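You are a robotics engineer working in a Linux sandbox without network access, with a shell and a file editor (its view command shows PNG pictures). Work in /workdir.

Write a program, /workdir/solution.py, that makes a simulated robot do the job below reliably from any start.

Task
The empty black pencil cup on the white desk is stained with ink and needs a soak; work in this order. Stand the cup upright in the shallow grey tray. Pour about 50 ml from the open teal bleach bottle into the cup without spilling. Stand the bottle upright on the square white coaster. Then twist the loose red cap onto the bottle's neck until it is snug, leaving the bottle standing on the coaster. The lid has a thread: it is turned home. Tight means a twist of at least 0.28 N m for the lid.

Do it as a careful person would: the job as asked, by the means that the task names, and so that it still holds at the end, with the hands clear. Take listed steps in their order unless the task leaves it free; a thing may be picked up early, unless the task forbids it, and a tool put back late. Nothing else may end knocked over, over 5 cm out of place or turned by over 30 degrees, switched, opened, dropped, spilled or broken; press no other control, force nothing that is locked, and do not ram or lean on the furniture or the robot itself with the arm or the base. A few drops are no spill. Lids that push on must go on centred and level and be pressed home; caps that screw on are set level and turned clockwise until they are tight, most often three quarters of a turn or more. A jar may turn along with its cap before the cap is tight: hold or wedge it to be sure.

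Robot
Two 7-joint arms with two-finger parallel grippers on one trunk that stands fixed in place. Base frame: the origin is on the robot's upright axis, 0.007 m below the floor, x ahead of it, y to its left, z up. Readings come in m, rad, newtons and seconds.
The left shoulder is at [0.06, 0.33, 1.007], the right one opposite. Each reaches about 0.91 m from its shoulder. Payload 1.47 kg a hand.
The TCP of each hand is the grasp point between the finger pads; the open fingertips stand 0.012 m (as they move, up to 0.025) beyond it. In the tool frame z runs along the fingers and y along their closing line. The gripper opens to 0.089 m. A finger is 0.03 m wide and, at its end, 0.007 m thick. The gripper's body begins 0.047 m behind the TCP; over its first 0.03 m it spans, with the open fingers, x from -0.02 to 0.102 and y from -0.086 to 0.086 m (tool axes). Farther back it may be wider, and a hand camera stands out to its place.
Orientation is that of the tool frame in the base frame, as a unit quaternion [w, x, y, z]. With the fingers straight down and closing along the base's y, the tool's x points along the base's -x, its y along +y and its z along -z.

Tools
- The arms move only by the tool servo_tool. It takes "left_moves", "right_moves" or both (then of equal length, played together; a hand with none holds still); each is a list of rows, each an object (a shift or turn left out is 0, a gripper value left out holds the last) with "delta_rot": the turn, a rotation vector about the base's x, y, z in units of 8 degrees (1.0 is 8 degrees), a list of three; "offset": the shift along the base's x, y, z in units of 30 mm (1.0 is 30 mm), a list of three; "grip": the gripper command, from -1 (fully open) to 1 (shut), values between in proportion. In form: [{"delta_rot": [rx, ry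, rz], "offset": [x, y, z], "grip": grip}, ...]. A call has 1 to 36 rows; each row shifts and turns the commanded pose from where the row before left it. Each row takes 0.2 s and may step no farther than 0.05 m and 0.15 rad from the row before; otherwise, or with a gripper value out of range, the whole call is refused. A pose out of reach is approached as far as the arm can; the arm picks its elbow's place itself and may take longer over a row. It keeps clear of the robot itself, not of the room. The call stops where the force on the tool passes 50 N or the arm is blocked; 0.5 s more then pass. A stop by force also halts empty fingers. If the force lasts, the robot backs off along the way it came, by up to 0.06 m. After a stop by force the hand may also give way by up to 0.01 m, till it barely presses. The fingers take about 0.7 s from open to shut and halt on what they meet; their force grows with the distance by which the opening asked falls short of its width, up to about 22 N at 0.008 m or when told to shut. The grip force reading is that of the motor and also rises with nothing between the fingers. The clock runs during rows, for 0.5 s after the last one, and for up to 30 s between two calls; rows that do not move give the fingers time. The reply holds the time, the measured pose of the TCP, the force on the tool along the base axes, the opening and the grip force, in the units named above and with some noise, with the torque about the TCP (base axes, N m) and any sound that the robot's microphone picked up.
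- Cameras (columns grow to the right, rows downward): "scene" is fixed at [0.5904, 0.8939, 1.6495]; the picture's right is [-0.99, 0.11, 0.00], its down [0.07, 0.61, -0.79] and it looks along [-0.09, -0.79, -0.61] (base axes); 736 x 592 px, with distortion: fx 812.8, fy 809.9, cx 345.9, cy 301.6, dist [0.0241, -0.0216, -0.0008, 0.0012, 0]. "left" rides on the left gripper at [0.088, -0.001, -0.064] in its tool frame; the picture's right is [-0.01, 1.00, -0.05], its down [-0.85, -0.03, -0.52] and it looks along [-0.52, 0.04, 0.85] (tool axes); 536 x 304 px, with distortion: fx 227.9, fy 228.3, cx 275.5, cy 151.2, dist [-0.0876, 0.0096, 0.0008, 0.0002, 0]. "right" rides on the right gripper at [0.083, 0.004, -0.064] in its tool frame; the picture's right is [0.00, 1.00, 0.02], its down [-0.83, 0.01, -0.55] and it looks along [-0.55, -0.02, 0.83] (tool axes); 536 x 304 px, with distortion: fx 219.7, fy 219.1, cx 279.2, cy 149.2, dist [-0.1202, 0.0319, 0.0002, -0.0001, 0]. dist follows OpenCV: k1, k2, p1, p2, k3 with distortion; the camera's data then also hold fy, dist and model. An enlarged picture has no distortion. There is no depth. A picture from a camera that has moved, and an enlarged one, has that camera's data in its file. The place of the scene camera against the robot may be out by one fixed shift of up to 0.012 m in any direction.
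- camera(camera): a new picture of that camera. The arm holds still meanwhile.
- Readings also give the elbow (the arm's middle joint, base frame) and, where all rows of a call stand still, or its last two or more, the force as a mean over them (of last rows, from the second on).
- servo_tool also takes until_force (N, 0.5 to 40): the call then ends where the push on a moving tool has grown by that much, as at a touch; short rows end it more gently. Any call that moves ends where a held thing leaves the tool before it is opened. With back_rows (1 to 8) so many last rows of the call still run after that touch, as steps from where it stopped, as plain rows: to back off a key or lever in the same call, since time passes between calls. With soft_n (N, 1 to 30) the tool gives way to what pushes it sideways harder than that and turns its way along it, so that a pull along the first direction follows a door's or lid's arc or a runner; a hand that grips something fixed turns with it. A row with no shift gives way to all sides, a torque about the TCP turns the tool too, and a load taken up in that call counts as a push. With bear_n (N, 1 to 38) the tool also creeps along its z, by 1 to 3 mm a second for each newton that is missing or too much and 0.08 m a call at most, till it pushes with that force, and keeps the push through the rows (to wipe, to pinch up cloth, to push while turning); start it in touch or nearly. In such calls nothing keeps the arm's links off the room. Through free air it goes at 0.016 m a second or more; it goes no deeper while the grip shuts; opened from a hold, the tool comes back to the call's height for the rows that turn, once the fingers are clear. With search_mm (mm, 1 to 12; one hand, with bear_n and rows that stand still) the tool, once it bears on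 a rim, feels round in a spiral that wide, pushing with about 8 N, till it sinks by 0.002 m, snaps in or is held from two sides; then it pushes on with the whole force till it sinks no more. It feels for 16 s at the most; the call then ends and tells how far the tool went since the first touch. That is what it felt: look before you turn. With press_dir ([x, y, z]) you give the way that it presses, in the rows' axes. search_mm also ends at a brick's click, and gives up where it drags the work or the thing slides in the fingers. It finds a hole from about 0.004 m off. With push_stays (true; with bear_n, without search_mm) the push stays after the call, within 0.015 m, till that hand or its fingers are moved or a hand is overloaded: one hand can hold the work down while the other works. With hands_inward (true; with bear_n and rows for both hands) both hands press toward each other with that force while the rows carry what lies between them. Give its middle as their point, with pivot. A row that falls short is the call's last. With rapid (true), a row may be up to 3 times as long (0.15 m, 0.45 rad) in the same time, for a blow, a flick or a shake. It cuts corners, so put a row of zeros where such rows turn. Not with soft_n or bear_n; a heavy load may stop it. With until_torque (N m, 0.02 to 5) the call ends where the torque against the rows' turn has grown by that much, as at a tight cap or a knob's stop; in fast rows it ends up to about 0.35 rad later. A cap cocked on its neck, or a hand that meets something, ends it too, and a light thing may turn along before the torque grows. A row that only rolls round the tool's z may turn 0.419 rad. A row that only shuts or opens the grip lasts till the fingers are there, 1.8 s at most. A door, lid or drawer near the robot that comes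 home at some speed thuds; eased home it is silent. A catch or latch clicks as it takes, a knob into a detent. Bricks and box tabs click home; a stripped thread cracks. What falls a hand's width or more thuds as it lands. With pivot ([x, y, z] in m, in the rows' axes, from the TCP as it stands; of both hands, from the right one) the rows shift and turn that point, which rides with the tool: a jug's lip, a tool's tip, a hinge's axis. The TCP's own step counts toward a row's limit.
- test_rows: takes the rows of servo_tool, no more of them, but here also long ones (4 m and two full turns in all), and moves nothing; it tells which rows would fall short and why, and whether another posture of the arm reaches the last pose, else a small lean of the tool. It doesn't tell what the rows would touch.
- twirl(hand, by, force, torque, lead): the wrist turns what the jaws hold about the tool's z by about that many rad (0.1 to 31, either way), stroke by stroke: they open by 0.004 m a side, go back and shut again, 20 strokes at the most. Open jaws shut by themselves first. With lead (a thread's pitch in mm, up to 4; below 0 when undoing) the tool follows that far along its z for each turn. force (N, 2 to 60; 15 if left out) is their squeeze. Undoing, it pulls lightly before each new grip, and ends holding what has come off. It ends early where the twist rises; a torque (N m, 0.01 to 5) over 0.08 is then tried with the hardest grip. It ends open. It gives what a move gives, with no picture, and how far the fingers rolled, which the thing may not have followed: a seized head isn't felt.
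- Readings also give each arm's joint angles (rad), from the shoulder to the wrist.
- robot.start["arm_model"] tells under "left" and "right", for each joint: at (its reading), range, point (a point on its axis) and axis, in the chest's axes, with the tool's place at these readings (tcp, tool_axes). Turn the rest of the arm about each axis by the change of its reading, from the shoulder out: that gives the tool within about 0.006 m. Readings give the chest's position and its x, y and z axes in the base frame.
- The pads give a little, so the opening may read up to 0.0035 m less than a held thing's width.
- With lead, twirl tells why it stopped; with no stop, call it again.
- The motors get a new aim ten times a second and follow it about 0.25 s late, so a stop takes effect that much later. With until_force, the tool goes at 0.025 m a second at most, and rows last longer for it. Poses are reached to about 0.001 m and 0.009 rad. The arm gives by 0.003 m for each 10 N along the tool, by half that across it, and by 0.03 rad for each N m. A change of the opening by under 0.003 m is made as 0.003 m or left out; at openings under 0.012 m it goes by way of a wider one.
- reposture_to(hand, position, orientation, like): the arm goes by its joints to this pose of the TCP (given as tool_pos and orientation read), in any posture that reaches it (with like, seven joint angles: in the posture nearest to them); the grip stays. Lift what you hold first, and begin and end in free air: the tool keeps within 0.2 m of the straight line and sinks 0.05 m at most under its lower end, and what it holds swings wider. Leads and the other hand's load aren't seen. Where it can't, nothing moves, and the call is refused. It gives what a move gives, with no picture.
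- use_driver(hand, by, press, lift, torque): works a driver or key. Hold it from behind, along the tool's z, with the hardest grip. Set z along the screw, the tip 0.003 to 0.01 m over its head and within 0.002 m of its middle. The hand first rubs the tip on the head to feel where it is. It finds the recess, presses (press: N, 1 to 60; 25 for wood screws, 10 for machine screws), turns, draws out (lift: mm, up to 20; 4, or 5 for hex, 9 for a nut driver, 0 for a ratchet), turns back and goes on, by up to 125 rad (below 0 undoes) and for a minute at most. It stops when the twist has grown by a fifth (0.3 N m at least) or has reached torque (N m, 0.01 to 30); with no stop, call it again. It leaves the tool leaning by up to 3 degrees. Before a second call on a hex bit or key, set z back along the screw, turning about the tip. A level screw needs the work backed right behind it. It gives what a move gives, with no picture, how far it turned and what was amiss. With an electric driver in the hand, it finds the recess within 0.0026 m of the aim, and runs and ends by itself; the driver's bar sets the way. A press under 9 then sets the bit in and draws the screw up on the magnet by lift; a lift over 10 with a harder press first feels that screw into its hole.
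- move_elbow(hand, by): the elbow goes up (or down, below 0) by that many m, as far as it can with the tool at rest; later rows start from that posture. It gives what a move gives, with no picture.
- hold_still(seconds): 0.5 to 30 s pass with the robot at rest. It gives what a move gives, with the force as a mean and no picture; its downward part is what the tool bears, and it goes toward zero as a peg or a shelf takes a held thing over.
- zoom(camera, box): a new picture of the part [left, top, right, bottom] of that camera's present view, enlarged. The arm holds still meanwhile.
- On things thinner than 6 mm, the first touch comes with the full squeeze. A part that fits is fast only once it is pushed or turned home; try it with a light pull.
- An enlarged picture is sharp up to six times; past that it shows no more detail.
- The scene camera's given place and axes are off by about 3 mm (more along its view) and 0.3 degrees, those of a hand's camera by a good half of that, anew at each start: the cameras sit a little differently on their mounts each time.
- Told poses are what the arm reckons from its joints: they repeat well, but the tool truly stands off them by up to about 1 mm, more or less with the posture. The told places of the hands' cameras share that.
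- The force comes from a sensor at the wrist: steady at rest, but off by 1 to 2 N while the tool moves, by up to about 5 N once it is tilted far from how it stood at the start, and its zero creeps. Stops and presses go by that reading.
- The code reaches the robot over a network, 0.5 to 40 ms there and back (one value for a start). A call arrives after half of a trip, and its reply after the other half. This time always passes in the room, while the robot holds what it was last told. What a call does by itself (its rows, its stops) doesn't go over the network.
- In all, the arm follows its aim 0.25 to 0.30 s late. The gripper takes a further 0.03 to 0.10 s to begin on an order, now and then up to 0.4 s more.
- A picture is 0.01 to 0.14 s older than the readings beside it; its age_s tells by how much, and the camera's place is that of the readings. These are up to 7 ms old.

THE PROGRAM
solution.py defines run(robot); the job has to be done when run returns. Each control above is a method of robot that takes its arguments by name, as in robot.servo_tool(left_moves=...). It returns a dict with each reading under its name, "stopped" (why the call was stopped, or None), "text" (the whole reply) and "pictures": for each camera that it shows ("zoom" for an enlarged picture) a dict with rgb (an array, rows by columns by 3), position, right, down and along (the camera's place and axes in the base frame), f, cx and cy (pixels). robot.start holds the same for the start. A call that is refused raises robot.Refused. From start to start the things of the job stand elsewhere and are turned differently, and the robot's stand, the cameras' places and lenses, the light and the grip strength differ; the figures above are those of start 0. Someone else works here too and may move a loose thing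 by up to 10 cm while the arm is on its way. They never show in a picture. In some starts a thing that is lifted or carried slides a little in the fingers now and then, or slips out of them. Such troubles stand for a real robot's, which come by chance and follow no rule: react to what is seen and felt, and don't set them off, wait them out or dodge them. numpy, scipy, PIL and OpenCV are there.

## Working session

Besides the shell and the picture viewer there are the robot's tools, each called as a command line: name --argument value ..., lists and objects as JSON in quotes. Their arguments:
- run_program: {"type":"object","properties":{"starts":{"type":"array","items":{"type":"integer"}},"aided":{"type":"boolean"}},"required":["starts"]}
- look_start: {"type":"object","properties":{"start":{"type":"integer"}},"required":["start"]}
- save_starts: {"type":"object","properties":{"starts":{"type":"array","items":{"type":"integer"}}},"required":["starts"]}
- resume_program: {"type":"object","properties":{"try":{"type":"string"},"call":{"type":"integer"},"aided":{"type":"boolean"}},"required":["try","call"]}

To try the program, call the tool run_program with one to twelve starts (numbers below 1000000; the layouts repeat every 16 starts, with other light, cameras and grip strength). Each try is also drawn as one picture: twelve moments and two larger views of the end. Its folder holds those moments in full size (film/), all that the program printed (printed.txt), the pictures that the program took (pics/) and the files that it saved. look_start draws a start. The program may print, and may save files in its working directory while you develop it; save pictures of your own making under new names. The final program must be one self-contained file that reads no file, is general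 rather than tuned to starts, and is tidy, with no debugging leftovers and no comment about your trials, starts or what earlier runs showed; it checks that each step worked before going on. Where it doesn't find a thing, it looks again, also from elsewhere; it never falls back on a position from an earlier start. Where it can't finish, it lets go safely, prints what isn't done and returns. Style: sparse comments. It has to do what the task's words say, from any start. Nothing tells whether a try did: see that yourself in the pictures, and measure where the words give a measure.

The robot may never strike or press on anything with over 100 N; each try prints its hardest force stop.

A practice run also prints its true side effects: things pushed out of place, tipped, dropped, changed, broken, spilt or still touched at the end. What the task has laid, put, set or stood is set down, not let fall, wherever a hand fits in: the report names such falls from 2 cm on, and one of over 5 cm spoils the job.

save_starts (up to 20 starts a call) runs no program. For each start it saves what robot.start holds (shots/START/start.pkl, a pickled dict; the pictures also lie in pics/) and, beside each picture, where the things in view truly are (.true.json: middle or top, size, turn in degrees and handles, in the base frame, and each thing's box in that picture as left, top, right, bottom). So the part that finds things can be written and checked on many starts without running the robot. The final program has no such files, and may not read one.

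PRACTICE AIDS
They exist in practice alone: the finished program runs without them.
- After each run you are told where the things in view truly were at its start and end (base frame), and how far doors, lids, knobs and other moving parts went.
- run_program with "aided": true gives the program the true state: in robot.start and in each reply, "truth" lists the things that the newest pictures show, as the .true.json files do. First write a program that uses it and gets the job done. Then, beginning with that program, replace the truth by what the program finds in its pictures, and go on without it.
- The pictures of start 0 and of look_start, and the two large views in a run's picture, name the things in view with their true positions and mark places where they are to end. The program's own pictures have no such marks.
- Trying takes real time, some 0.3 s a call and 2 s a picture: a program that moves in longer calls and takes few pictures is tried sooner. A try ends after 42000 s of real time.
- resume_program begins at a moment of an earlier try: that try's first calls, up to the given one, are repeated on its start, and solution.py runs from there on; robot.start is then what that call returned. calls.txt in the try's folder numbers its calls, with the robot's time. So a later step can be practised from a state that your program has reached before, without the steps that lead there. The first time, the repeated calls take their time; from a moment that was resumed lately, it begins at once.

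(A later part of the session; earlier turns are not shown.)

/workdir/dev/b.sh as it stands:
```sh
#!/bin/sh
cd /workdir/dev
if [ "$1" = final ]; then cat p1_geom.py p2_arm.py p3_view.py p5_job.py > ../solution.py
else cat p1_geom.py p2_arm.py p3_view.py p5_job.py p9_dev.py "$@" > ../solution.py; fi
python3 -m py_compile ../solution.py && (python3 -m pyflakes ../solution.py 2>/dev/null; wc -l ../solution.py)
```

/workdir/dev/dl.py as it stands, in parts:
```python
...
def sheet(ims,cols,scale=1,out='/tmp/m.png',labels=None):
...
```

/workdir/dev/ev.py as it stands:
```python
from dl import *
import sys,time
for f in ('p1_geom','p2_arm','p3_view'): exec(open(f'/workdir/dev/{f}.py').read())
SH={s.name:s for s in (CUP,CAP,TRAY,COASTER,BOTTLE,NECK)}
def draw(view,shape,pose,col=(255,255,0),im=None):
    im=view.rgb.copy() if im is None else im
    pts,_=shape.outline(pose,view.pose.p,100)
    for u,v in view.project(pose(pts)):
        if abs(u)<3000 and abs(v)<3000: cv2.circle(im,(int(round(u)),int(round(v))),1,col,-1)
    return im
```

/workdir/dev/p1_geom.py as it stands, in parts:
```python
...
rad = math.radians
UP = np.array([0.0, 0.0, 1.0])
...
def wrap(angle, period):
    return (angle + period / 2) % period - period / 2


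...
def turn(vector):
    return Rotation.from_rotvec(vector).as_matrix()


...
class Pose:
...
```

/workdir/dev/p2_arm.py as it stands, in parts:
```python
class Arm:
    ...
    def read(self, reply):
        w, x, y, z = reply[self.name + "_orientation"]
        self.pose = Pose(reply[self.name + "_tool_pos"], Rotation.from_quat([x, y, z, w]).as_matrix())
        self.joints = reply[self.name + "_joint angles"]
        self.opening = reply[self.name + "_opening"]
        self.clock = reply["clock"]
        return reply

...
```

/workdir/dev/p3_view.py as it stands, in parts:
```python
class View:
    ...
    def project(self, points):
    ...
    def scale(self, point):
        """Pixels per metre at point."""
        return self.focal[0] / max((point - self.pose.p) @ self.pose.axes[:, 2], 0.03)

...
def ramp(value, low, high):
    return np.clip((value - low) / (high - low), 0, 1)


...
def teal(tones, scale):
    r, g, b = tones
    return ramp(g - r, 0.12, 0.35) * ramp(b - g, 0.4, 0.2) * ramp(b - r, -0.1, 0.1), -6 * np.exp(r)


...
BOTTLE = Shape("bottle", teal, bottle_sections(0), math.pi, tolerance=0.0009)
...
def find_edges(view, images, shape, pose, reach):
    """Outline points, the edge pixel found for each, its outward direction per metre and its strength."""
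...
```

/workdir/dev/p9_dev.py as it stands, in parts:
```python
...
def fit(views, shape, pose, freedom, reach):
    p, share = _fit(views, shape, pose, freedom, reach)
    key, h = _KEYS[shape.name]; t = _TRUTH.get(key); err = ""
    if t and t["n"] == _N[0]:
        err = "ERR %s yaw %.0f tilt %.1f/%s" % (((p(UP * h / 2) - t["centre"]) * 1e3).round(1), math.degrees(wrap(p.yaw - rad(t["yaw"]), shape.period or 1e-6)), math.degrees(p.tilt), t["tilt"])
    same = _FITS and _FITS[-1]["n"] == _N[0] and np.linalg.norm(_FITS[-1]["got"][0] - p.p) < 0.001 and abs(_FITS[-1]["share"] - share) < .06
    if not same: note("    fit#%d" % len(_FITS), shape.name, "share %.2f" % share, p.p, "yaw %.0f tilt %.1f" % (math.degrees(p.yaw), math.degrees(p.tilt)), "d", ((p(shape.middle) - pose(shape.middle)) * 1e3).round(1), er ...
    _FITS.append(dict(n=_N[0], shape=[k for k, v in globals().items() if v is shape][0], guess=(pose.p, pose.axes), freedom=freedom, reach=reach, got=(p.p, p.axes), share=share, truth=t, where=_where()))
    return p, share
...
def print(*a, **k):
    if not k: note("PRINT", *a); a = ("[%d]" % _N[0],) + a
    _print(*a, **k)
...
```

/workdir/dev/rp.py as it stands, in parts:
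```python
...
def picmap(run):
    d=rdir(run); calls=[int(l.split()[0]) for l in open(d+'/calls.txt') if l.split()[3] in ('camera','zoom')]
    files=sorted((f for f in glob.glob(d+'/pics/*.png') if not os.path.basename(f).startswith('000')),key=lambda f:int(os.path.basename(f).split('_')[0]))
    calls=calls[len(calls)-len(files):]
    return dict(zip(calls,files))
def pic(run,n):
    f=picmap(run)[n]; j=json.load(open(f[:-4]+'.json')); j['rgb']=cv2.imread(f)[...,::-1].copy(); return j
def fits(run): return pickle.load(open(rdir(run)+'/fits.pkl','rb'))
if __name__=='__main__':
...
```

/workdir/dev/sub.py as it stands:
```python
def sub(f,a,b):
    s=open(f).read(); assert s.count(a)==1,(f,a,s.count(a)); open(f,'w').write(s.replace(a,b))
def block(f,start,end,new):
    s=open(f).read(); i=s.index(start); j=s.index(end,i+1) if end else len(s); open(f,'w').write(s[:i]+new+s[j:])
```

```bash
cd /workdir/dev && python3 - <<'E'
from rp import *
for r in '21','27':
    print(r,[(k,f['n'],f['shape'],round(f['share'],2)) for k,f in enumerate(fits(r)) if 'seat_cap' in f['where']][:12])
print([(k,f['n'],round(f['share'],2)) for k,f in enumerate(fits('27')) if f['shape']=='CAP' and 150<f['n']<172])
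E
sed -n '/^261 /,/^271 /p' ../runs/029_start27/log.txt | sed -E 's/close_bottle>//' | tr -s ' ' | cut -c1-150
```

```text
21 [(220, 207, 'BOTTLE', 0.27), (221, 207, 'BOTTLE', 0.29), (222, 207, 'BOTTLE', 0.33), (223, 208, 'BOTTLE', 0.37), (224, 208, 'BOTTLE', 0.22), (225, 208, 'BOTTLE', 0.13), (226, 208, 'BOTTLE', 0.26), (227, 209, 'BOTTLE', 0.35), (228, 209, 'BOTTLE', 0.35), (229, 209, 'BOTTLE', 0.36), (230, 210, 'BOTTLE', 0.24), (231, 210, 'BOTTLE', 0.2)]
27 [(248, 247, 'BOTTLE', 0.35), (249, 247, 'BOTTLE', 0.35), (250, 247, 'BOTTLE', 0.35), (251, 248, 'BOTTLE', 0.35), (252, 248, 'BOTTLE', 0.21), (253, 248, 'BOTTLE', 0.1), (254, 248, 'BOTTLE', 0.14), (255, 249, 'BOTTLE', 0.39), (256, 249, 'BOTTLE', 0.39), (257, 249, 'BOTTLE', 0.39), (258, 250, 'BOTTLE', 0.17), (259, 250, 'BOTTLE', 0.17)]
[(148, 158, 0.0), (149, 158, 0.0), (150, 158, 0.0), (151, 159, 0.95), (152, 159, 0.95), (153, 159, 0.25), (154, 159, 0.25), (155, 160, 0.9), (156, 160, 0.9), (157, 160, 0.9), (158, 162, 0.96), (159, 162, 0.96), (160, 162, 0.96), (161, 166, 0.82), (162, 166, 0.82), (163, 166, 0.82), (164, 168, 1.0), (165, 168, 1.0), (166, 168, 1.0)]
261 zoom right seat_cap>confirm>look
 fit#274 bottle share 0.42 [ 0.602 -0.1654 0.7521] yaw -35 tilt 0.0 d [ 0.6 -0.8 -0.4] ERR [ 1. 3.6 -0.4] yaw -17 tilt 0.0/1
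262 camera right seat_cap>confirm>look
 fit#277 bottle share 0.37 [ 0.603 -0.1648 0.7525] yaw 135 tilt 0.0 d [ 1.5 -0.2 -0.1] ERR [ 2. 4.2 -0. ] yaw -27 tilt 0.0/1
 fit#278 bottle share 0.20 [ 0.5837 -0.2777 0.7525] yaw 92 tilt 0.0 d [-2.7 6.8 -0.1] ERR [ -17.3 -108.7 -0. ] yaw -70 tilt 0.0/1
 fit#279 bottle share 0.16 [ 0.6308 -0.3409 0.7527] yaw 125 tilt 0.0 d [-0.6 -1.3 0.1] ERR [ 29.8 -171.9 0.2] yaw -37 tilt 0.0/1
 fit#280 bottle share 0.22 [ 0.5855 -0.1717 0.7526] yaw -13 tilt 0.0 d [14. 2.9 0. ] ERR [-15.5 -2.7 0.1] yaw 5 tilt 0.0/1
263 zoom right seat_cap>confirm>look
 fit#281 bottle share 0.41 [ 0.602 -0.1653 0.7521] yaw 145 tilt 0.0 d [-0.9 -0.6 -0.4] ERR [ 1. 3.7 -0.4] yaw -17 tilt 0.0/1
264 zoom right seat_cap>confirm>look
 fit#284 bottle share 0.15 [ 0.5832 -0.2792 0.7523] yaw 99 tilt 0.0 d [-0.5 -1.5 -0.2] ERR [ -17.8 -110.2 -0.2] yaw -63 tilt 0.0/1
265 zoom right seat_cap>check_load
 fit#287 cap share 0.97 [ 0.5442 -0.1808 1.0507] yaw -57 tilt 1.1 d [0.6 1.4 5.8] ERR [-0.6 0.3 5.7] yaw -0 tilt 1.1/180
266 273.2 right=5 [0.5879, -0.1696, 1.0712] open 0.0352 F [-0.4, -0.5, 0.0] seat_cap
 TRUE moved lid [0.603, -0.165, 1.046] -42.0 179
267 zoom right seat_cap>check_load
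 fit#290 cap share 0.95 [ 0.6019 -0.1653 1.0381] yaw -57 tilt 0.6 d [-0.4 -0.1 0. ] ERR [-1. -0.2 6.1] yaw 0 tilt 0.6/179
268 274.1 right=1 [0.5876, -0.169, 1.0583] open 0.0352 F [-0.4, -0.7, 0.3] seat_cap
 TRUE moved lid [0.603, -0.164, 1.034] -42.0 178
269 275.4 right=15 until_force=4 [0.5881, -0.1694, 1.0549] open 0.0352 F [-0.5, -0.5, 0.5] STOP stopped in row 4 (right hand): the force on the tool c
 TRUE moved lid [0.604, -0.164, 1.03] -42.0 178
270 292.5 right=3 bear_n=6 search_mm=6 press_dir=[0, 0, -1] [0.5936, -0.1674, 1.0549] open 0.0352 F [-0.74, -0.51, 5.93] seat_cap
 extra {'the right tool went since the first touch': [0.0056, 0.0021, -0.0003]}
 TRUE moved lid [0.609, -0.163, 1.03] -41.0 180
271 293.7 right=3 [0.5879, -0.1703, 1.0745] open 0.0352 F [-0.5, -0.4, 0.0] seat_cap
```

```bash
cd /workdir/dev && python3 rp.py 3 .9 21:201 207 208 27:144 162 168 247 248 25:$(grep "seat_cap>confirm" ../runs/029_start25/log.txt | head -1 | cut -d' ' -f1) || grep -E "zoom.*take_cap" ../runs/029_start27/log.txt | head; for r in ../runs/02[2369]_*; do echo $r $(grep -A1 "seat_cap>confirm" $r/log.txt | grep "fit#" | head -1 | sed -E 's/.*share ([0-9.]+).*ERR/\1/'); done
```

```text
../runs/022_start2 0.64 [-0.6 0.1 0.4] yaw 0 tilt 0.0/1
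../runs/022_start5 0.68 [ 1.6 -2.8 1.4] yaw -1 tilt 0.0/1
../runs/023_start4 0.63 [-2. -0.4 -1.4] yaw -0 tilt 0.0/1
../runs/023_start7 0.60 [-0.6 -0. -1.4] yaw -1 tilt 0.0/1
../runs/023_start8 0.77 [-1.5 1.7 -0.6] yaw -1 tilt 0.0/1
../runs/023_start9 0.75 [-1.6 -0.4 -0.6] yaw 0 tilt 0.0/1
../runs/026_start10 0.63 [ 0.9 0.5 -0.9] yaw -1 tilt 0.0/1
../runs/026_start11 0.64 [-2.5 -0.1 0.7] yaw -1 tilt 0.0/2
../runs/026_start12
../runs/026_start13 0.79 [-0.9 0.4 -1.7] yaw 1 tilt 0.0/1
../runs/026_start14 0.71 [-1.1 1.1 -0.7] yaw -1 tilt 0.0/1
../runs/026_start15 0.76 [-0.6 0.8 -1.1] yaw -1 tilt 0.0/1
../runs/026_start16 0.52 [-1. 0.5 -1.2] yaw -1 tilt 0.0/1
../runs/026_start17 0.65 [-1.1 -0.1 -0.9] yaw 0 tilt 0.0/1
../runs/026_start19 0.67 [-0.7 0.9 -1. ] yaw -0 tilt 0.0/1
../runs/026_start22 0.82 [-1.7 0.8 -1.7] yaw -2 tilt 0.0/1
../runs/029_start18 0.68 [-0.3 -0.3 -1.7] yaw 0 tilt 0.0/1
../runs/029_start20 0.74 [-0.8 -0.1 -0.4] yaw -1 tilt 0.0/0
../runs/029_start21 0.27 [-3. 8.2 -1.2] yaw 51 tilt 0.0/1
../runs/029_start23
../runs/029_start25 0.51 [-1.3 -4. 0.5] yaw 17 tilt 0.0/1
../runs/029_start27 0.35 [ 0.7 3.7 -0.6] yaw -16 tilt 0.0/1
../runs/029_start28 0.72 [-1.4 -0.1 -1.7] yaw 1 tilt 0.0/1
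../runs/029_start29 0.71 [-0.5 0.2 -1.1] yaw -1 tilt 0.0/0
```

View /tmp/m.png

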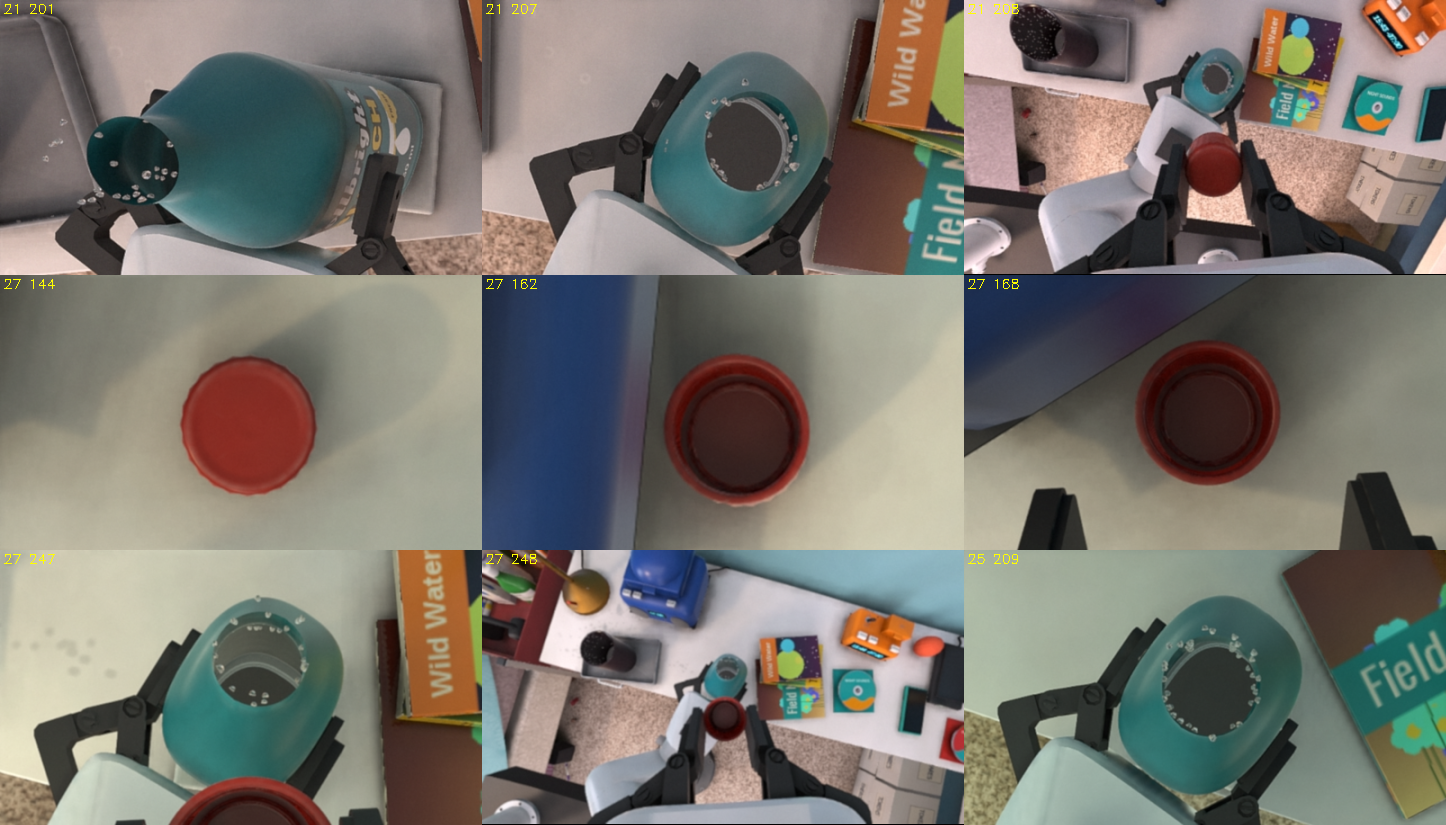

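```bash
cd /workdir/dev
cat > e11.py <<'E'
"""refit recorded close-ups from truth-perturbed guesses: e11.py SHAPE [variant.py]"""
from rp import *
import rp, ev, collections, re
from multiprocessing import Pool
H={'BOTTLE':.263,'CUP':.095,'CAP':.028,'TRAY':.02,'COASTER':.007,'RIM':.095}
name=sys.argv[1]; G=fit.__globals__
for v in sys.argv[2:]: exec(open(v).read(),G)
def one(r):
    out=[];seen=set(); pm=picmap(r); cnt=collections.Counter()
    for f in fits(r):
        t=f['truth']
        if f['shape']!=name or f['n'] in seen or not t or t['n']!=f['n'] or 'zoom' not in pm[f['n']] or f['where']=='survey': continue
        seen.add(f['n']); g=Pose(*f['guess'])
        if np.linalg.norm(g(UP*H[name]/2)-t['centre'])>.02 or t['tilt']>150: continue
        sh=G[name]
        if sh.period and abs(wrap(g.yaw-rad(t['yaw']),sh.period))>.2 and t['tilt']<10: g=Pose(g.p,turn(UP*rad(t['yaw']+3)))
        w=re.sub('>look|>confirm|>find|pour>take_bottle>|place_cup>|close_bottle>','',f['where']); cnt[w]+=1
        if cnt[w]>2: continue
        V=G['View'](pic(r,f['n']))
        p,s=max((fit([V],sh,g,f['freedom'],k) for k in (.012,.005)),key=lambda e:e[1])
        out.append((w,r,f['n'],s,(p(UP*H[name]/2)-t['centre'])*1e3,abs(math.degrees(wrap(p.yaw-rad(t['yaw']),sh.period or 1e-6))),abs(math.degrees(p.tilt)-t['tilt'])))
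    if out:
        m=np.median([o[4] for o in out],0); out=[o[:4]+(o[4]-m,)+o[5:] for o in out]
    return out
runs=[os.path.basename(d) for d in sorted(glob.glob('/workdir/runs/0*')) if os.path.basename(d)>='022' and os.path.exists(d+'/fits.pkl')]
R=collections.defaultdict(list)
for o in sum(Pool(2).map(one,runs),[]): R[o[0]].append(o)
for w,L in R.items():
    s=np.array([o[3] for o in L]); e=np.array([np.linalg.norm(o[4]) for o in L])
    print(w[-30:].ljust(30),len(L),'share min %.2f med %.2f'%(s.min(),np.median(s)),'err med %.1f max %.1f'%(np.median(e),e.max()),'yaw %.0f'%max(o[5] for o in L),'tilt %.1f'%max(o[6] for o in L),*L[s.argmin()][1:3],*L[e.argmax()][1:3])
E
cat > v1.py <<'E'
def teal(tones, scale):
    r, g, b = tones
    return ramp(g - r, 0.1, 0.28) * ramp(b - g, 0.4, 0.2) * ramp(b - r, -0.1, 0.1), 6 * (np.minimum(np.exp(g), 0.45) - np.exp(r))
BOTTLE.colour = teal
E
cat > v2.py <<'E'
def tones(self):
    smooth = cv2.GaussianBlur(self.rgb.astype(np.float32), (0, 0), 0.8)
    pale = smooth[::4, ::4].reshape(-1, 3)
    pale = np.median(pale[pale.min(1) >= np.percentile(pale.min(1), 70)], 0) + 1
    cast = np.clip(pale / pale.mean(), 0.85, 1.15)
    return np.moveaxis(np.log(smooth / (self.white * cast) + 0.05), -1, 0)
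View.tones = tones
E
./b.sh; time python3 e11.py BOTTLE; python3 e11.py BOTTLE v1.py;  python3 e11.py BOTTLE v1.py v2.py
```

```text
1085 ../solution.py
survey                         48 share min 0.61 med 0.92 err med 2.8 max 10.5 yaw 6 tilt 0.0 026_start12 3 029_start18 3
face_bottle                    45 share min 0.69 med 0.97 err med 0.8 max 2.4 yaw 2 tilt 0.0 029_start21 41 026_start12 48
face_bottle>approach           42 share min 0.49 med 0.73 err med 2.6 max 5.0 yaw 8 tilt 0.0 026_start16 46 026_start10 47
confirm                        24 share min 0.37 med 0.98 err med 0.7 max 1.3 yaw 2 tilt 0.0 022_start5 218 022_start2 179
approach                       44 share min 0.71 med 0.98 err med 0.7 max 1.3 yaw 1 tilt 0.0 029_start21 59 023_start8 60
pour>check_load                44 share min 0.48 med 0.60 err med 2.8 max 5.9 yaw 4 tilt 3.2 029_start21 70 029_start27 67
stand_bottle>check_load        44 share min 0.35 med 0.59 err med 5.2 max 9.3 yaw 6 tilt 2.9 029_start21 189 023_start8 169
stand_bottle                   42 share min 0.42 med 0.51 err med 2.4 max 3.7 yaw 3 tilt 0.0 029_start21 201 029_start18 179
seat_cap                       26 share min 0.40 med 0.69 err med 1.3 max 4.6 yaw 11 tilt 2.0 029_start27 247 029_start21 207
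clear_hands                    18 share min 0.80 med 0.99 err med 0.7 max 1.7 yaw 1 tilt 0.0 026_start16 211 026_start11 186
survey                         48 share min 0.61 med 0.96 err med 2.7 max 11.0 yaw 8 tilt 0.0 026_start12 3 029_start18 3
face_bottle                    45 share min 0.77 med 1.00 err med 0.7 max 2.4 yaw 1 tilt 0.0 029_start21 41 026_start12 48
face_bottle>approach           42 share min 0.50 med 0.74 err med 2.6 max 5.0 yaw 9 tilt 0.0 026_start16 44 026_start10 47
confirm                        24 share min 0.40 med 1.00 err med 0.6 max 1.3 yaw 2 tilt 0.0 022_start5 218 022_start5 218
approach                       44 share min 0.83 med 1.00 err med 0.6 max 1.3 yaw 1 tilt 0.0 029_start21 59 023_start8 60
pour>check_load                44 share min 0.48 med 0.62 err med 2.8 max 10.0 yaw 4 tilt 3.1 029_start21 70 029_start18 67
stand_bottle>check_load        44 share min 0.40 med 0.63 err med 5.3 max 9.5 yaw 6 tilt 3.2 029_start29 213 023_start8 169
stand_bottle                   42 share min 0.43 med 0.53 err med 2.3 max 4.4 yaw 4 tilt 0.0 029_start21 201 029_start18 181
seat_cap                       26 share min 0.44 med 0.83 err med 1.0 max 2.9 yaw 14 tilt 2.0 029_start27 247 029_start27 247
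clear_hands                    18 share min 0.91 med 1.00 err med 0.7 max 1.6 yaw 1 tilt 0.0 026_start16 211 026_start11 186
survey                         48 share min 0.62 med 0.97 err med 2.6 max 10.9 yaw 8 tilt 0.0 026_start12 3 029_start18 3
face_bottle                    45 share min 0.91 med 1.00 err med 0.8 max 2.4 yaw 1 tilt 0.0 029_start21 41 026_start12 48
face_bottle>approach           42 share min 0.52 med 0.74 err med 2.7 max 5.0 yaw 9 tilt 0.0 026_start16 44 026_start10 47
confirm                        24 share min 0.39 med 1.00 err med 0.7 max 2.0 yaw 3 tilt 0.0 022_start5 218 022_start5 218
approach                       44 share min 0.97 med 1.00 err med 0.6 max 1.3 yaw 1 tilt 0.0 026_start14 58 023_start8 60
pour>check_load                44 share min 0.51 med 0.62 err med 2.7 max 11.7 yaw 4 tilt 3.1 029_start18 67 029_start18 67
stand_bottle>check_load        44 share min 0.43 med 0.62 err med 5.5 max 9.2 yaw 6 tilt 3.0 029_start29 213 023_start8 169
stand_bottle                   42 share min 0.43 med 0.53 err med 2.3 max 4.1 yaw 3 tilt 0.0 029_start21 201 029_start18 181
seat_cap                       26 share min 0.46 med 0.84 err med 1.0 max 2.9 yaw 14 tilt 2.0 029_start27 247 029_start27 247
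clear_hands                    18 share min 1.00 med 1.00 err med 0.7 max 1.7 yaw 1 tilt 0.0 023_start8 206 026_start11 186
real	0m12.786s
user	0m21.354s
sys	0m1.599s
```

```bash
cd /workdir/dev && python3 - <<'E'
from sub import *
sub('p3_view.py','''    return ramp(g - r, 0.12, 0.35) * ramp(b - g, 0.4, 0.2) * ramp(b - r, -0.1, 0.1), -6 * np.exp(r)
''','''    match = ramp(g - r, 0.1, 0.28) * ramp(b - g, 0.4, 0.2) * ramp(b - r, -0.1, 0.1)
    return match, 6 * (np.minimum(np.exp(g), 0.45) - np.exp(r))
''')
E
./b.sh; for s in CUP CAP TRAY COASTER; do echo $s; python3 e11.py $s > /tmp/a; python3 e11.py $s v2.py > /tmp/b; paste /tmp/a /tmp/b | awk -F'\t' '{split($1,a," ");split($2,b," "); print a[1],a[2],"share",a[5],a[7],"->",b[5],b[7],"err",a[10],a[12],"->",b[10],b[12],b[17],b[18],b[19],b[20]}'; done
cat > ed.py <<'E'
"""ed.py cols scale RUN:n ... : refit and draw found edges (green ok, red weak, blue off); yellow = truth outline"""
from rp import *
H={'BOTTLE':.263,'CUP':.095,'CAP':.028,'TRAY':.02,'COASTER':.007,'RIM':.095}
ims=[];lab=[]
for a in sys.argv[3:]:
    r,n=a.split(':'); f=[f for f in fits(r) if f['n']==int(n)][0]; sh=globals()[f['shape']]; V=View(pic(r,f['n']))
    p,s=max((fit([V],sh,Pose(*f['guess']),f['freedom'],k) for k in (.012,.005)),key=lambda e:e[1])
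    im=V.rgb.copy(); pts,e,o,st=find_edges(V,sh.colour(V.tones(),V.scale(p(sh.middle))),sh,p,.004); q=V.project(p(pts))
    miss=np.sum((q-e)*o,1)
    for u,v,k,m in zip(q,e,st,miss):
        cv2.circle(im,tuple(int(x+.5) for x in u),1,(255,0,0) if k<.5 else (0,255,0) if abs(m)<1.5*max(sh.tolerance,.8/V.scale(p(sh.middle))) else (255,255,0),-1)
    ims.append(im); lab.append('%s %.2f'%(a,s))
sheet(ims,int(sys.argv[1]),float(sys.argv[2]),labels=lab)
E
python3 ed.py 3 .92 029_start18:67 023_start8:169 029_start29:213 029_start21:201 029_start27:247 026_start16:44
```

```text
1086 ../solution.py
CUP
take_cup 28 share 0.61 0.76 -> 0.60 0.76 err 2.0 7.0 -> 2.0 6.6 023_start8 14 022_start5 14
take_cup>approach 48 share 0.62 0.79 -> 0.62 0.80 err 1.5 6.6 -> 1.5 6.2 026_start22 20 022_start5 18
check_load 47 share 0.47 0.67 -> 0.48 0.67 err 1.4 3.9 -> 1.4 3.9 022_start5 26 023_start8 30
find 37 share 0.45 0.52 -> 0.45 0.52 err 2.8 6.5 -> 2.8 6.5 029_start28 39 029_start18 36
pour>inspect_cup 44 share 0.52 0.62 -> 0.52 0.62 err 1.5 5.4 -> 1.5 5.4 026_start17 61 026_start16 121
CAP
stand_bottle>take_cap 44 share 0.88 0.98 -> 0.86 0.98 err 1.2 2.6 -> 1.2 2.6 029_start21 172 029_start18 152
stand_bottle>take_cap>approach 44 share 0.76 0.97 -> 0.78 0.97 err 1.1 3.2 -> 1.1 3.2 023_start8 160 026_start14 123
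seat_cap>check_load 40 share 0.74 0.90 -> 0.72 0.89 err 2.2 4.9 -> 2.2 4.9 029_start29 237 029_start28 201
sight_cap 40 share 0.65 0.92 -> 0.62 0.85 err 1.2 3.3 -> 1.2 3.3 029_start29 247 026_start14 165
TRAY
take_cup 27 share 0.83 0.95 -> 0.83 0.95 err 0.4 8.6 -> 0.4 8.6 029_start25 11 026_start17 12
find 48 share 0.41 0.71 -> 0.41 0.71 err 0.3 8.8 -> 0.3 8.8 023_start9 29 029_start25 28
COASTER
stand_bottle 22 share 0.56 1.00 -> 0.54 1.00 err 1.2 1.9 -> 1.2 1.9 022_start5 176 026_start19 174
stand_bottle>check_coaster 44 share 0.12 0.27 -> 0.13 0.27 err 0.4 5.1 -> 0.3 4.8 023_start9 148 023_start4 163
```

```bash
cd /workdir/dev; ls; cat b.sh; wc -l p*.py; cat p1_geom.py p2_arm.py
```

```text
aid1.py
aid2.py
aid3.py
aid4.py
aid5.py
aid6.py
aid_common.py
aid_eyes.py
b.sh
base.py
dl.py
e1.py
e10.py
e11.py
e2.py
e3.py
e4.py
e5.py
e6.py
e7.py
e8.py
e9.py
ed.py
errs.py
ev.py
ex1.py
ex2.py
ex3.py
f1.py
f2.py
f3.py
f4.py
f5.py
f6.py
f7.py
f8.py
f9.py
hand0.py
lv.sh
mont.py
old_job_aided.py
p1_geom.py
p2_arm.py
p3_view.py
p5_job.py
p9_dev.py
rp.py
sub.py
t1.py
t2.py
t3.py
t4.py
t5.py
t6.py
t7.py
util.py
v1.py
v2.py
x_dump.py
x_raw.py
x_roll.py
#!/bin/sh
cd /workdir/dev
if [ "$1" = final ]; then cat p1_geom.py p2_arm.py p3_view.py p5_job.py > ../solution.py
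else cat p1_geom.py p2_arm.py p3_view.py p5_job.py p9_dev.py "$@" > ../solution.py; fi
python3 -m py_compile ../solution.py && (python3 -m pyflakes ../solution.py 2>/dev/null; wc -l ../solution.py)
   88 p1_geom.py
  138 p2_arm.py
  320 p3_view.py
  473 p5_job.py
   67 p9_dev.py
 1086 total
"""Stand the cup in the tray, pour 50 ml into it, stand the bottle on the coaster and cap it."""
import math
import time

import cv2
import numpy as np
from scipy.ndimage import binary_opening, binary_propagation, distance_transform_edt, map_coordinates
from scipy.spatial.transform import Rotation

rad = math.radians
UP = np.array([0.0, 0.0, 1.0])

NEAREST = 0.46
CUP_RADIUS, CUP_HEIGHT = 0.0421, 0.095
CUP_BORE, CUP_FLOOR = 0.0385, 0.003
TRAY_SIZE, TRAY_FLOOR = (0.21, 0.122, 0.02), 0.0045
COASTER_SIZE = (0.089, 0.089, 0.007)
CAP_RADIUS, CAP_HEIGHT = 0.0172, 0.028
NECK_RADIUS, MOUTH_HEIGHT = 0.015, 0.263
BOTTLE_GRIP_HEIGHT = 0.135
DOSE_ML, PUDDLE_ML, ML_PER_NEWTON = 50, 10, 100
CAP_TORQUE = 0.42


class Setback(Exception):
    """A step did not go as planned."""


def unit(v):
    return np.asarray(v, float) / np.linalg.norm(v, axis=-1, keepdims=True)


def flat(heading):
    return np.array([math.cos(heading), math.sin(heading), 0.0])


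def azimuth(v):
    return math.atan2(v[1], v[0])


def wrap(angle, period):
    return (angle + period / 2) % period - period / 2


def apart(a, b):
    return math.hypot(a[0] - b[0], a[1] - b[1])


def turn(vector):
    return Rotation.from_rotvec(vector).as_matrix()


def turn_vector(matrix):
    return Rotation.from_matrix(matrix).as_rotvec()


def tool_frame(heading, lean, roll=0.0):
    """Fingers lean from straight down toward heading; at roll 0 the camera is on top."""
    return turn(UP * heading) @ turn([0, math.pi - lean, 0]) @ turn(UP * (math.pi + roll))


class Pose:
    def __init__(self, p, axes=None):
        self.p = np.array(p, float)
        self.axes = np.eye(3) if axes is None else axes

    def __call__(self, points):
        return np.asarray(points, float) @ self.axes.T + self.p

    def __matmul__(self, other):
        return Pose(self(other.p), self.axes @ other.axes)

    def inverse(self):
        return Pose(-self.p @ self.axes, self.axes.T)

    def moved(self, shift):
        return Pose(self.p + shift, self.axes)

    def backed(self, distance):
        return self.moved(-distance * self.axes[:, 2])

    @property
    def yaw(self):
        return azimuth(self.axes[:, 0])

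    @property
    def tilt(self):
        return math.acos(np.clip(self.axes[2, 2], -1, 1))


class Arm:
    def __init__(self, robot, name):
        self.robot, self.name = robot, name
        start = robot.start
        self.read(start)
        self.model = start["arm_model"][name]
        self.chest = Pose(start["chest position"], np.array(start["chest axes"], float).T)
        self.shoulder = self.chest(self.model["point"][1])
        self.eye = Eye(self)
        self.posture = None
        self.held = self.load = self.taken_at = None
        self.release_width, self.least_width, self.way_out = 0.089, 0.0, 0.0

    def read(self, reply):
        w, x, y, z = reply[self.name + "_orientation"]
        self.pose = Pose(reply[self.name + "_tool_pos"], Rotation.from_quat([x, y, z, w]).as_matrix())
        self.joints = reply[self.name + "_joint angles"]
        self.opening = reply[self.name + "_opening"]
        self.clock = reply["clock"]
        return reply

    def solve(self, goal, seed):
        """Joint angles near seed that reach goal, or None."""
        goal = self.chest.inverse() @ goal
        low, high = np.array(self.model["range"]).T + [[0.08], [-0.08]]
        joints = np.array(seed, float)
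        for _ in range(80):
            link, points, axes = Pose(np.zeros(3)), [], []
            for point, axis, angle in zip(self.model["point"], unit(self.model["axis"]), joints - self.model["at"]):
                points.append(link(point))
                axes.append(link.axes @ axis)
                link = link @ Pose(point, turn(axis * angle)) @ Pose(np.negative(point))
            tool = link @ Pose(self.model["tcp"], np.array(self.model["tool_axes"]).T)
            error = np.r_[goal.p - tool.p, 0.3 * turn_vector(goal.axes @ tool.axes.T)]
            if np.linalg.norm(error) < 2e-4:
                return joints
            jacobian = np.hstack([np.cross(axes, tool.p - points), 0.3 * np.array(axes)]).T
            step = jacobian.T @ np.linalg.solve(jacobian @ jacobian.T + 1e-4 * np.eye(6), error)
            joints = np.clip(joints + step * min(1.0, 0.3 / np.abs(step).max()), low, high)
        return None

    def servo(self, rows, **options):
        return self.read(self.robot.servo_tool(**{self.name + "_moves": rows}, **options))["stopped"]

    def play(self, poses, step, start=None, **options):
        rows, last = [], start or self.pose
        for pose in poses:
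            shift, swing = pose.p - last.p, turn_vector(pose.axes @ last.axes.T)
            count = max(1, math.ceil(np.linalg.norm(shift) / step), math.ceil(np.linalg.norm(swing) / 0.11))
            rows += [{"offset": (shift / count / 0.03).tolist(),
                      "delta_rot": (swing / count / rad(8)).tolist()}] * count
            last = pose
        for first in range(0, len(rows), 36):
            stopped = self.servo(rows[first:first + 36], **options)
            if stopped:
                return stopped
        return None

    def go(self, *poses, step=0.035, start=None):
        stopped = self.play(poses, step, start)
        if stopped or np.linalg.norm(self.pose.p - poses[-1].p) > 0.01:
            raise Setback(f"the {self.name} arm did not arrive ({stopped or 'out of reach'})")

    def feel(self, pose, force):
        """Creep toward pose; tells why the move ended early, if it did."""
        return self.play([pose], 0.003, until_force=force)

    def grip(self, width):
        self.servo([{"grip": float(np.clip(1 - 2 * width / 0.089, -1, 1))}])

    def grasp(self, shape, place, widths):
        self.release_width = self.opening
        self.grip(0)
        if not widths[0] < self.opening < widths[1]:
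            raise Setback(f"the fingers did not close on the {shape.name}")
        self.held, self.least_width = shape, widths[0]
        self.load, self.taken_at = self.pose.inverse() @ place, self.pose

    def holds(self, shape):
        return self.held is shape and self.opening > self.least_width

    def bearing(self, place, axes):
        """The tool pose, turned about like axes, that has its load upright at place."""
        righting = np.cross(axes @ self.load.axes[:, 2], UP)
        axes = turn(righting / max(1.0, np.linalg.norm(righting) / 0.3)) @ axes
        return Pose(place - axes @ self.load.p, axes)

    def set_down(self, goal):
        """Lower the load until it bears on something at the expected height."""
        above = self.pose
        touched = self.feel(goal.moved(-UP * 0.014), 3.5)
        if not self.holds(self.held):
            raise Setback(f"the {self.held.name} left the fingers")
        if not touched or self.pose.p[2] > goal.p[2] + 0.008:
            self.go(above, step=0.01)
            raise Setback(f"the {self.held.name} did not come down where expected")

    def release(self):
        self.held = None
        self.grip(self.release_width)

    def withdraw(self):
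        distance, self.way_out = self.way_out, 0.0
        if distance:
            self.release()
            self.go(self.pose.backed(distance), step=0.018)

    def adopt(self, posture, pose):
        if posture is self.posture:
            return self.go(pose)
        x, y, z, w = Rotation.from_matrix(pose.axes).as_quat().tolist()
        outward = math.copysign(0.08, self.shoulder[1])
        for shift in ((0, 0, 0), (0, outward, 0), (-0.04, 2 * outward, 0.04)):
            joints = self.solve(pose.moved(shift), posture)
            try:
                reply = self.robot.reposture_to(hand=self.name, position=(pose.p + shift).tolist(), orientation=[w, x, y, z],
                                                like=list(posture) if joints is None else joints.tolist())
            except self.robot.Refused:
                continue
            if not self.read(reply)["stopped"]:
                self.posture = posture
                return None
        raise Setback(f"the {self.name} arm could not change its posture")

    def weigh(self):
        return -self.read(self.robot.hold_still(seconds=0.5))[self.name + "_mean force"][2]

    def viewpoint(self, target, height, heading, slant):
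        """A tool pose whose camera sees target past the fingers, no flatter than the reach demands."""
        for angle in np.arange(slant, rad(60), rad(4)):
            axes = tool_frame(heading, angle + rad(22))
            eye = target + (UP - flat(heading) * math.tan(angle)) * (height - target[2])
            pose = Pose(eye - axes @ self.eye.mount.p, axes)
            if self.solve(pose.moved(flat(heading) * 0.025), self.posture) is not None:
                return pose
        raise Setback(f"the {self.name} camera cannot be brought to look")
```

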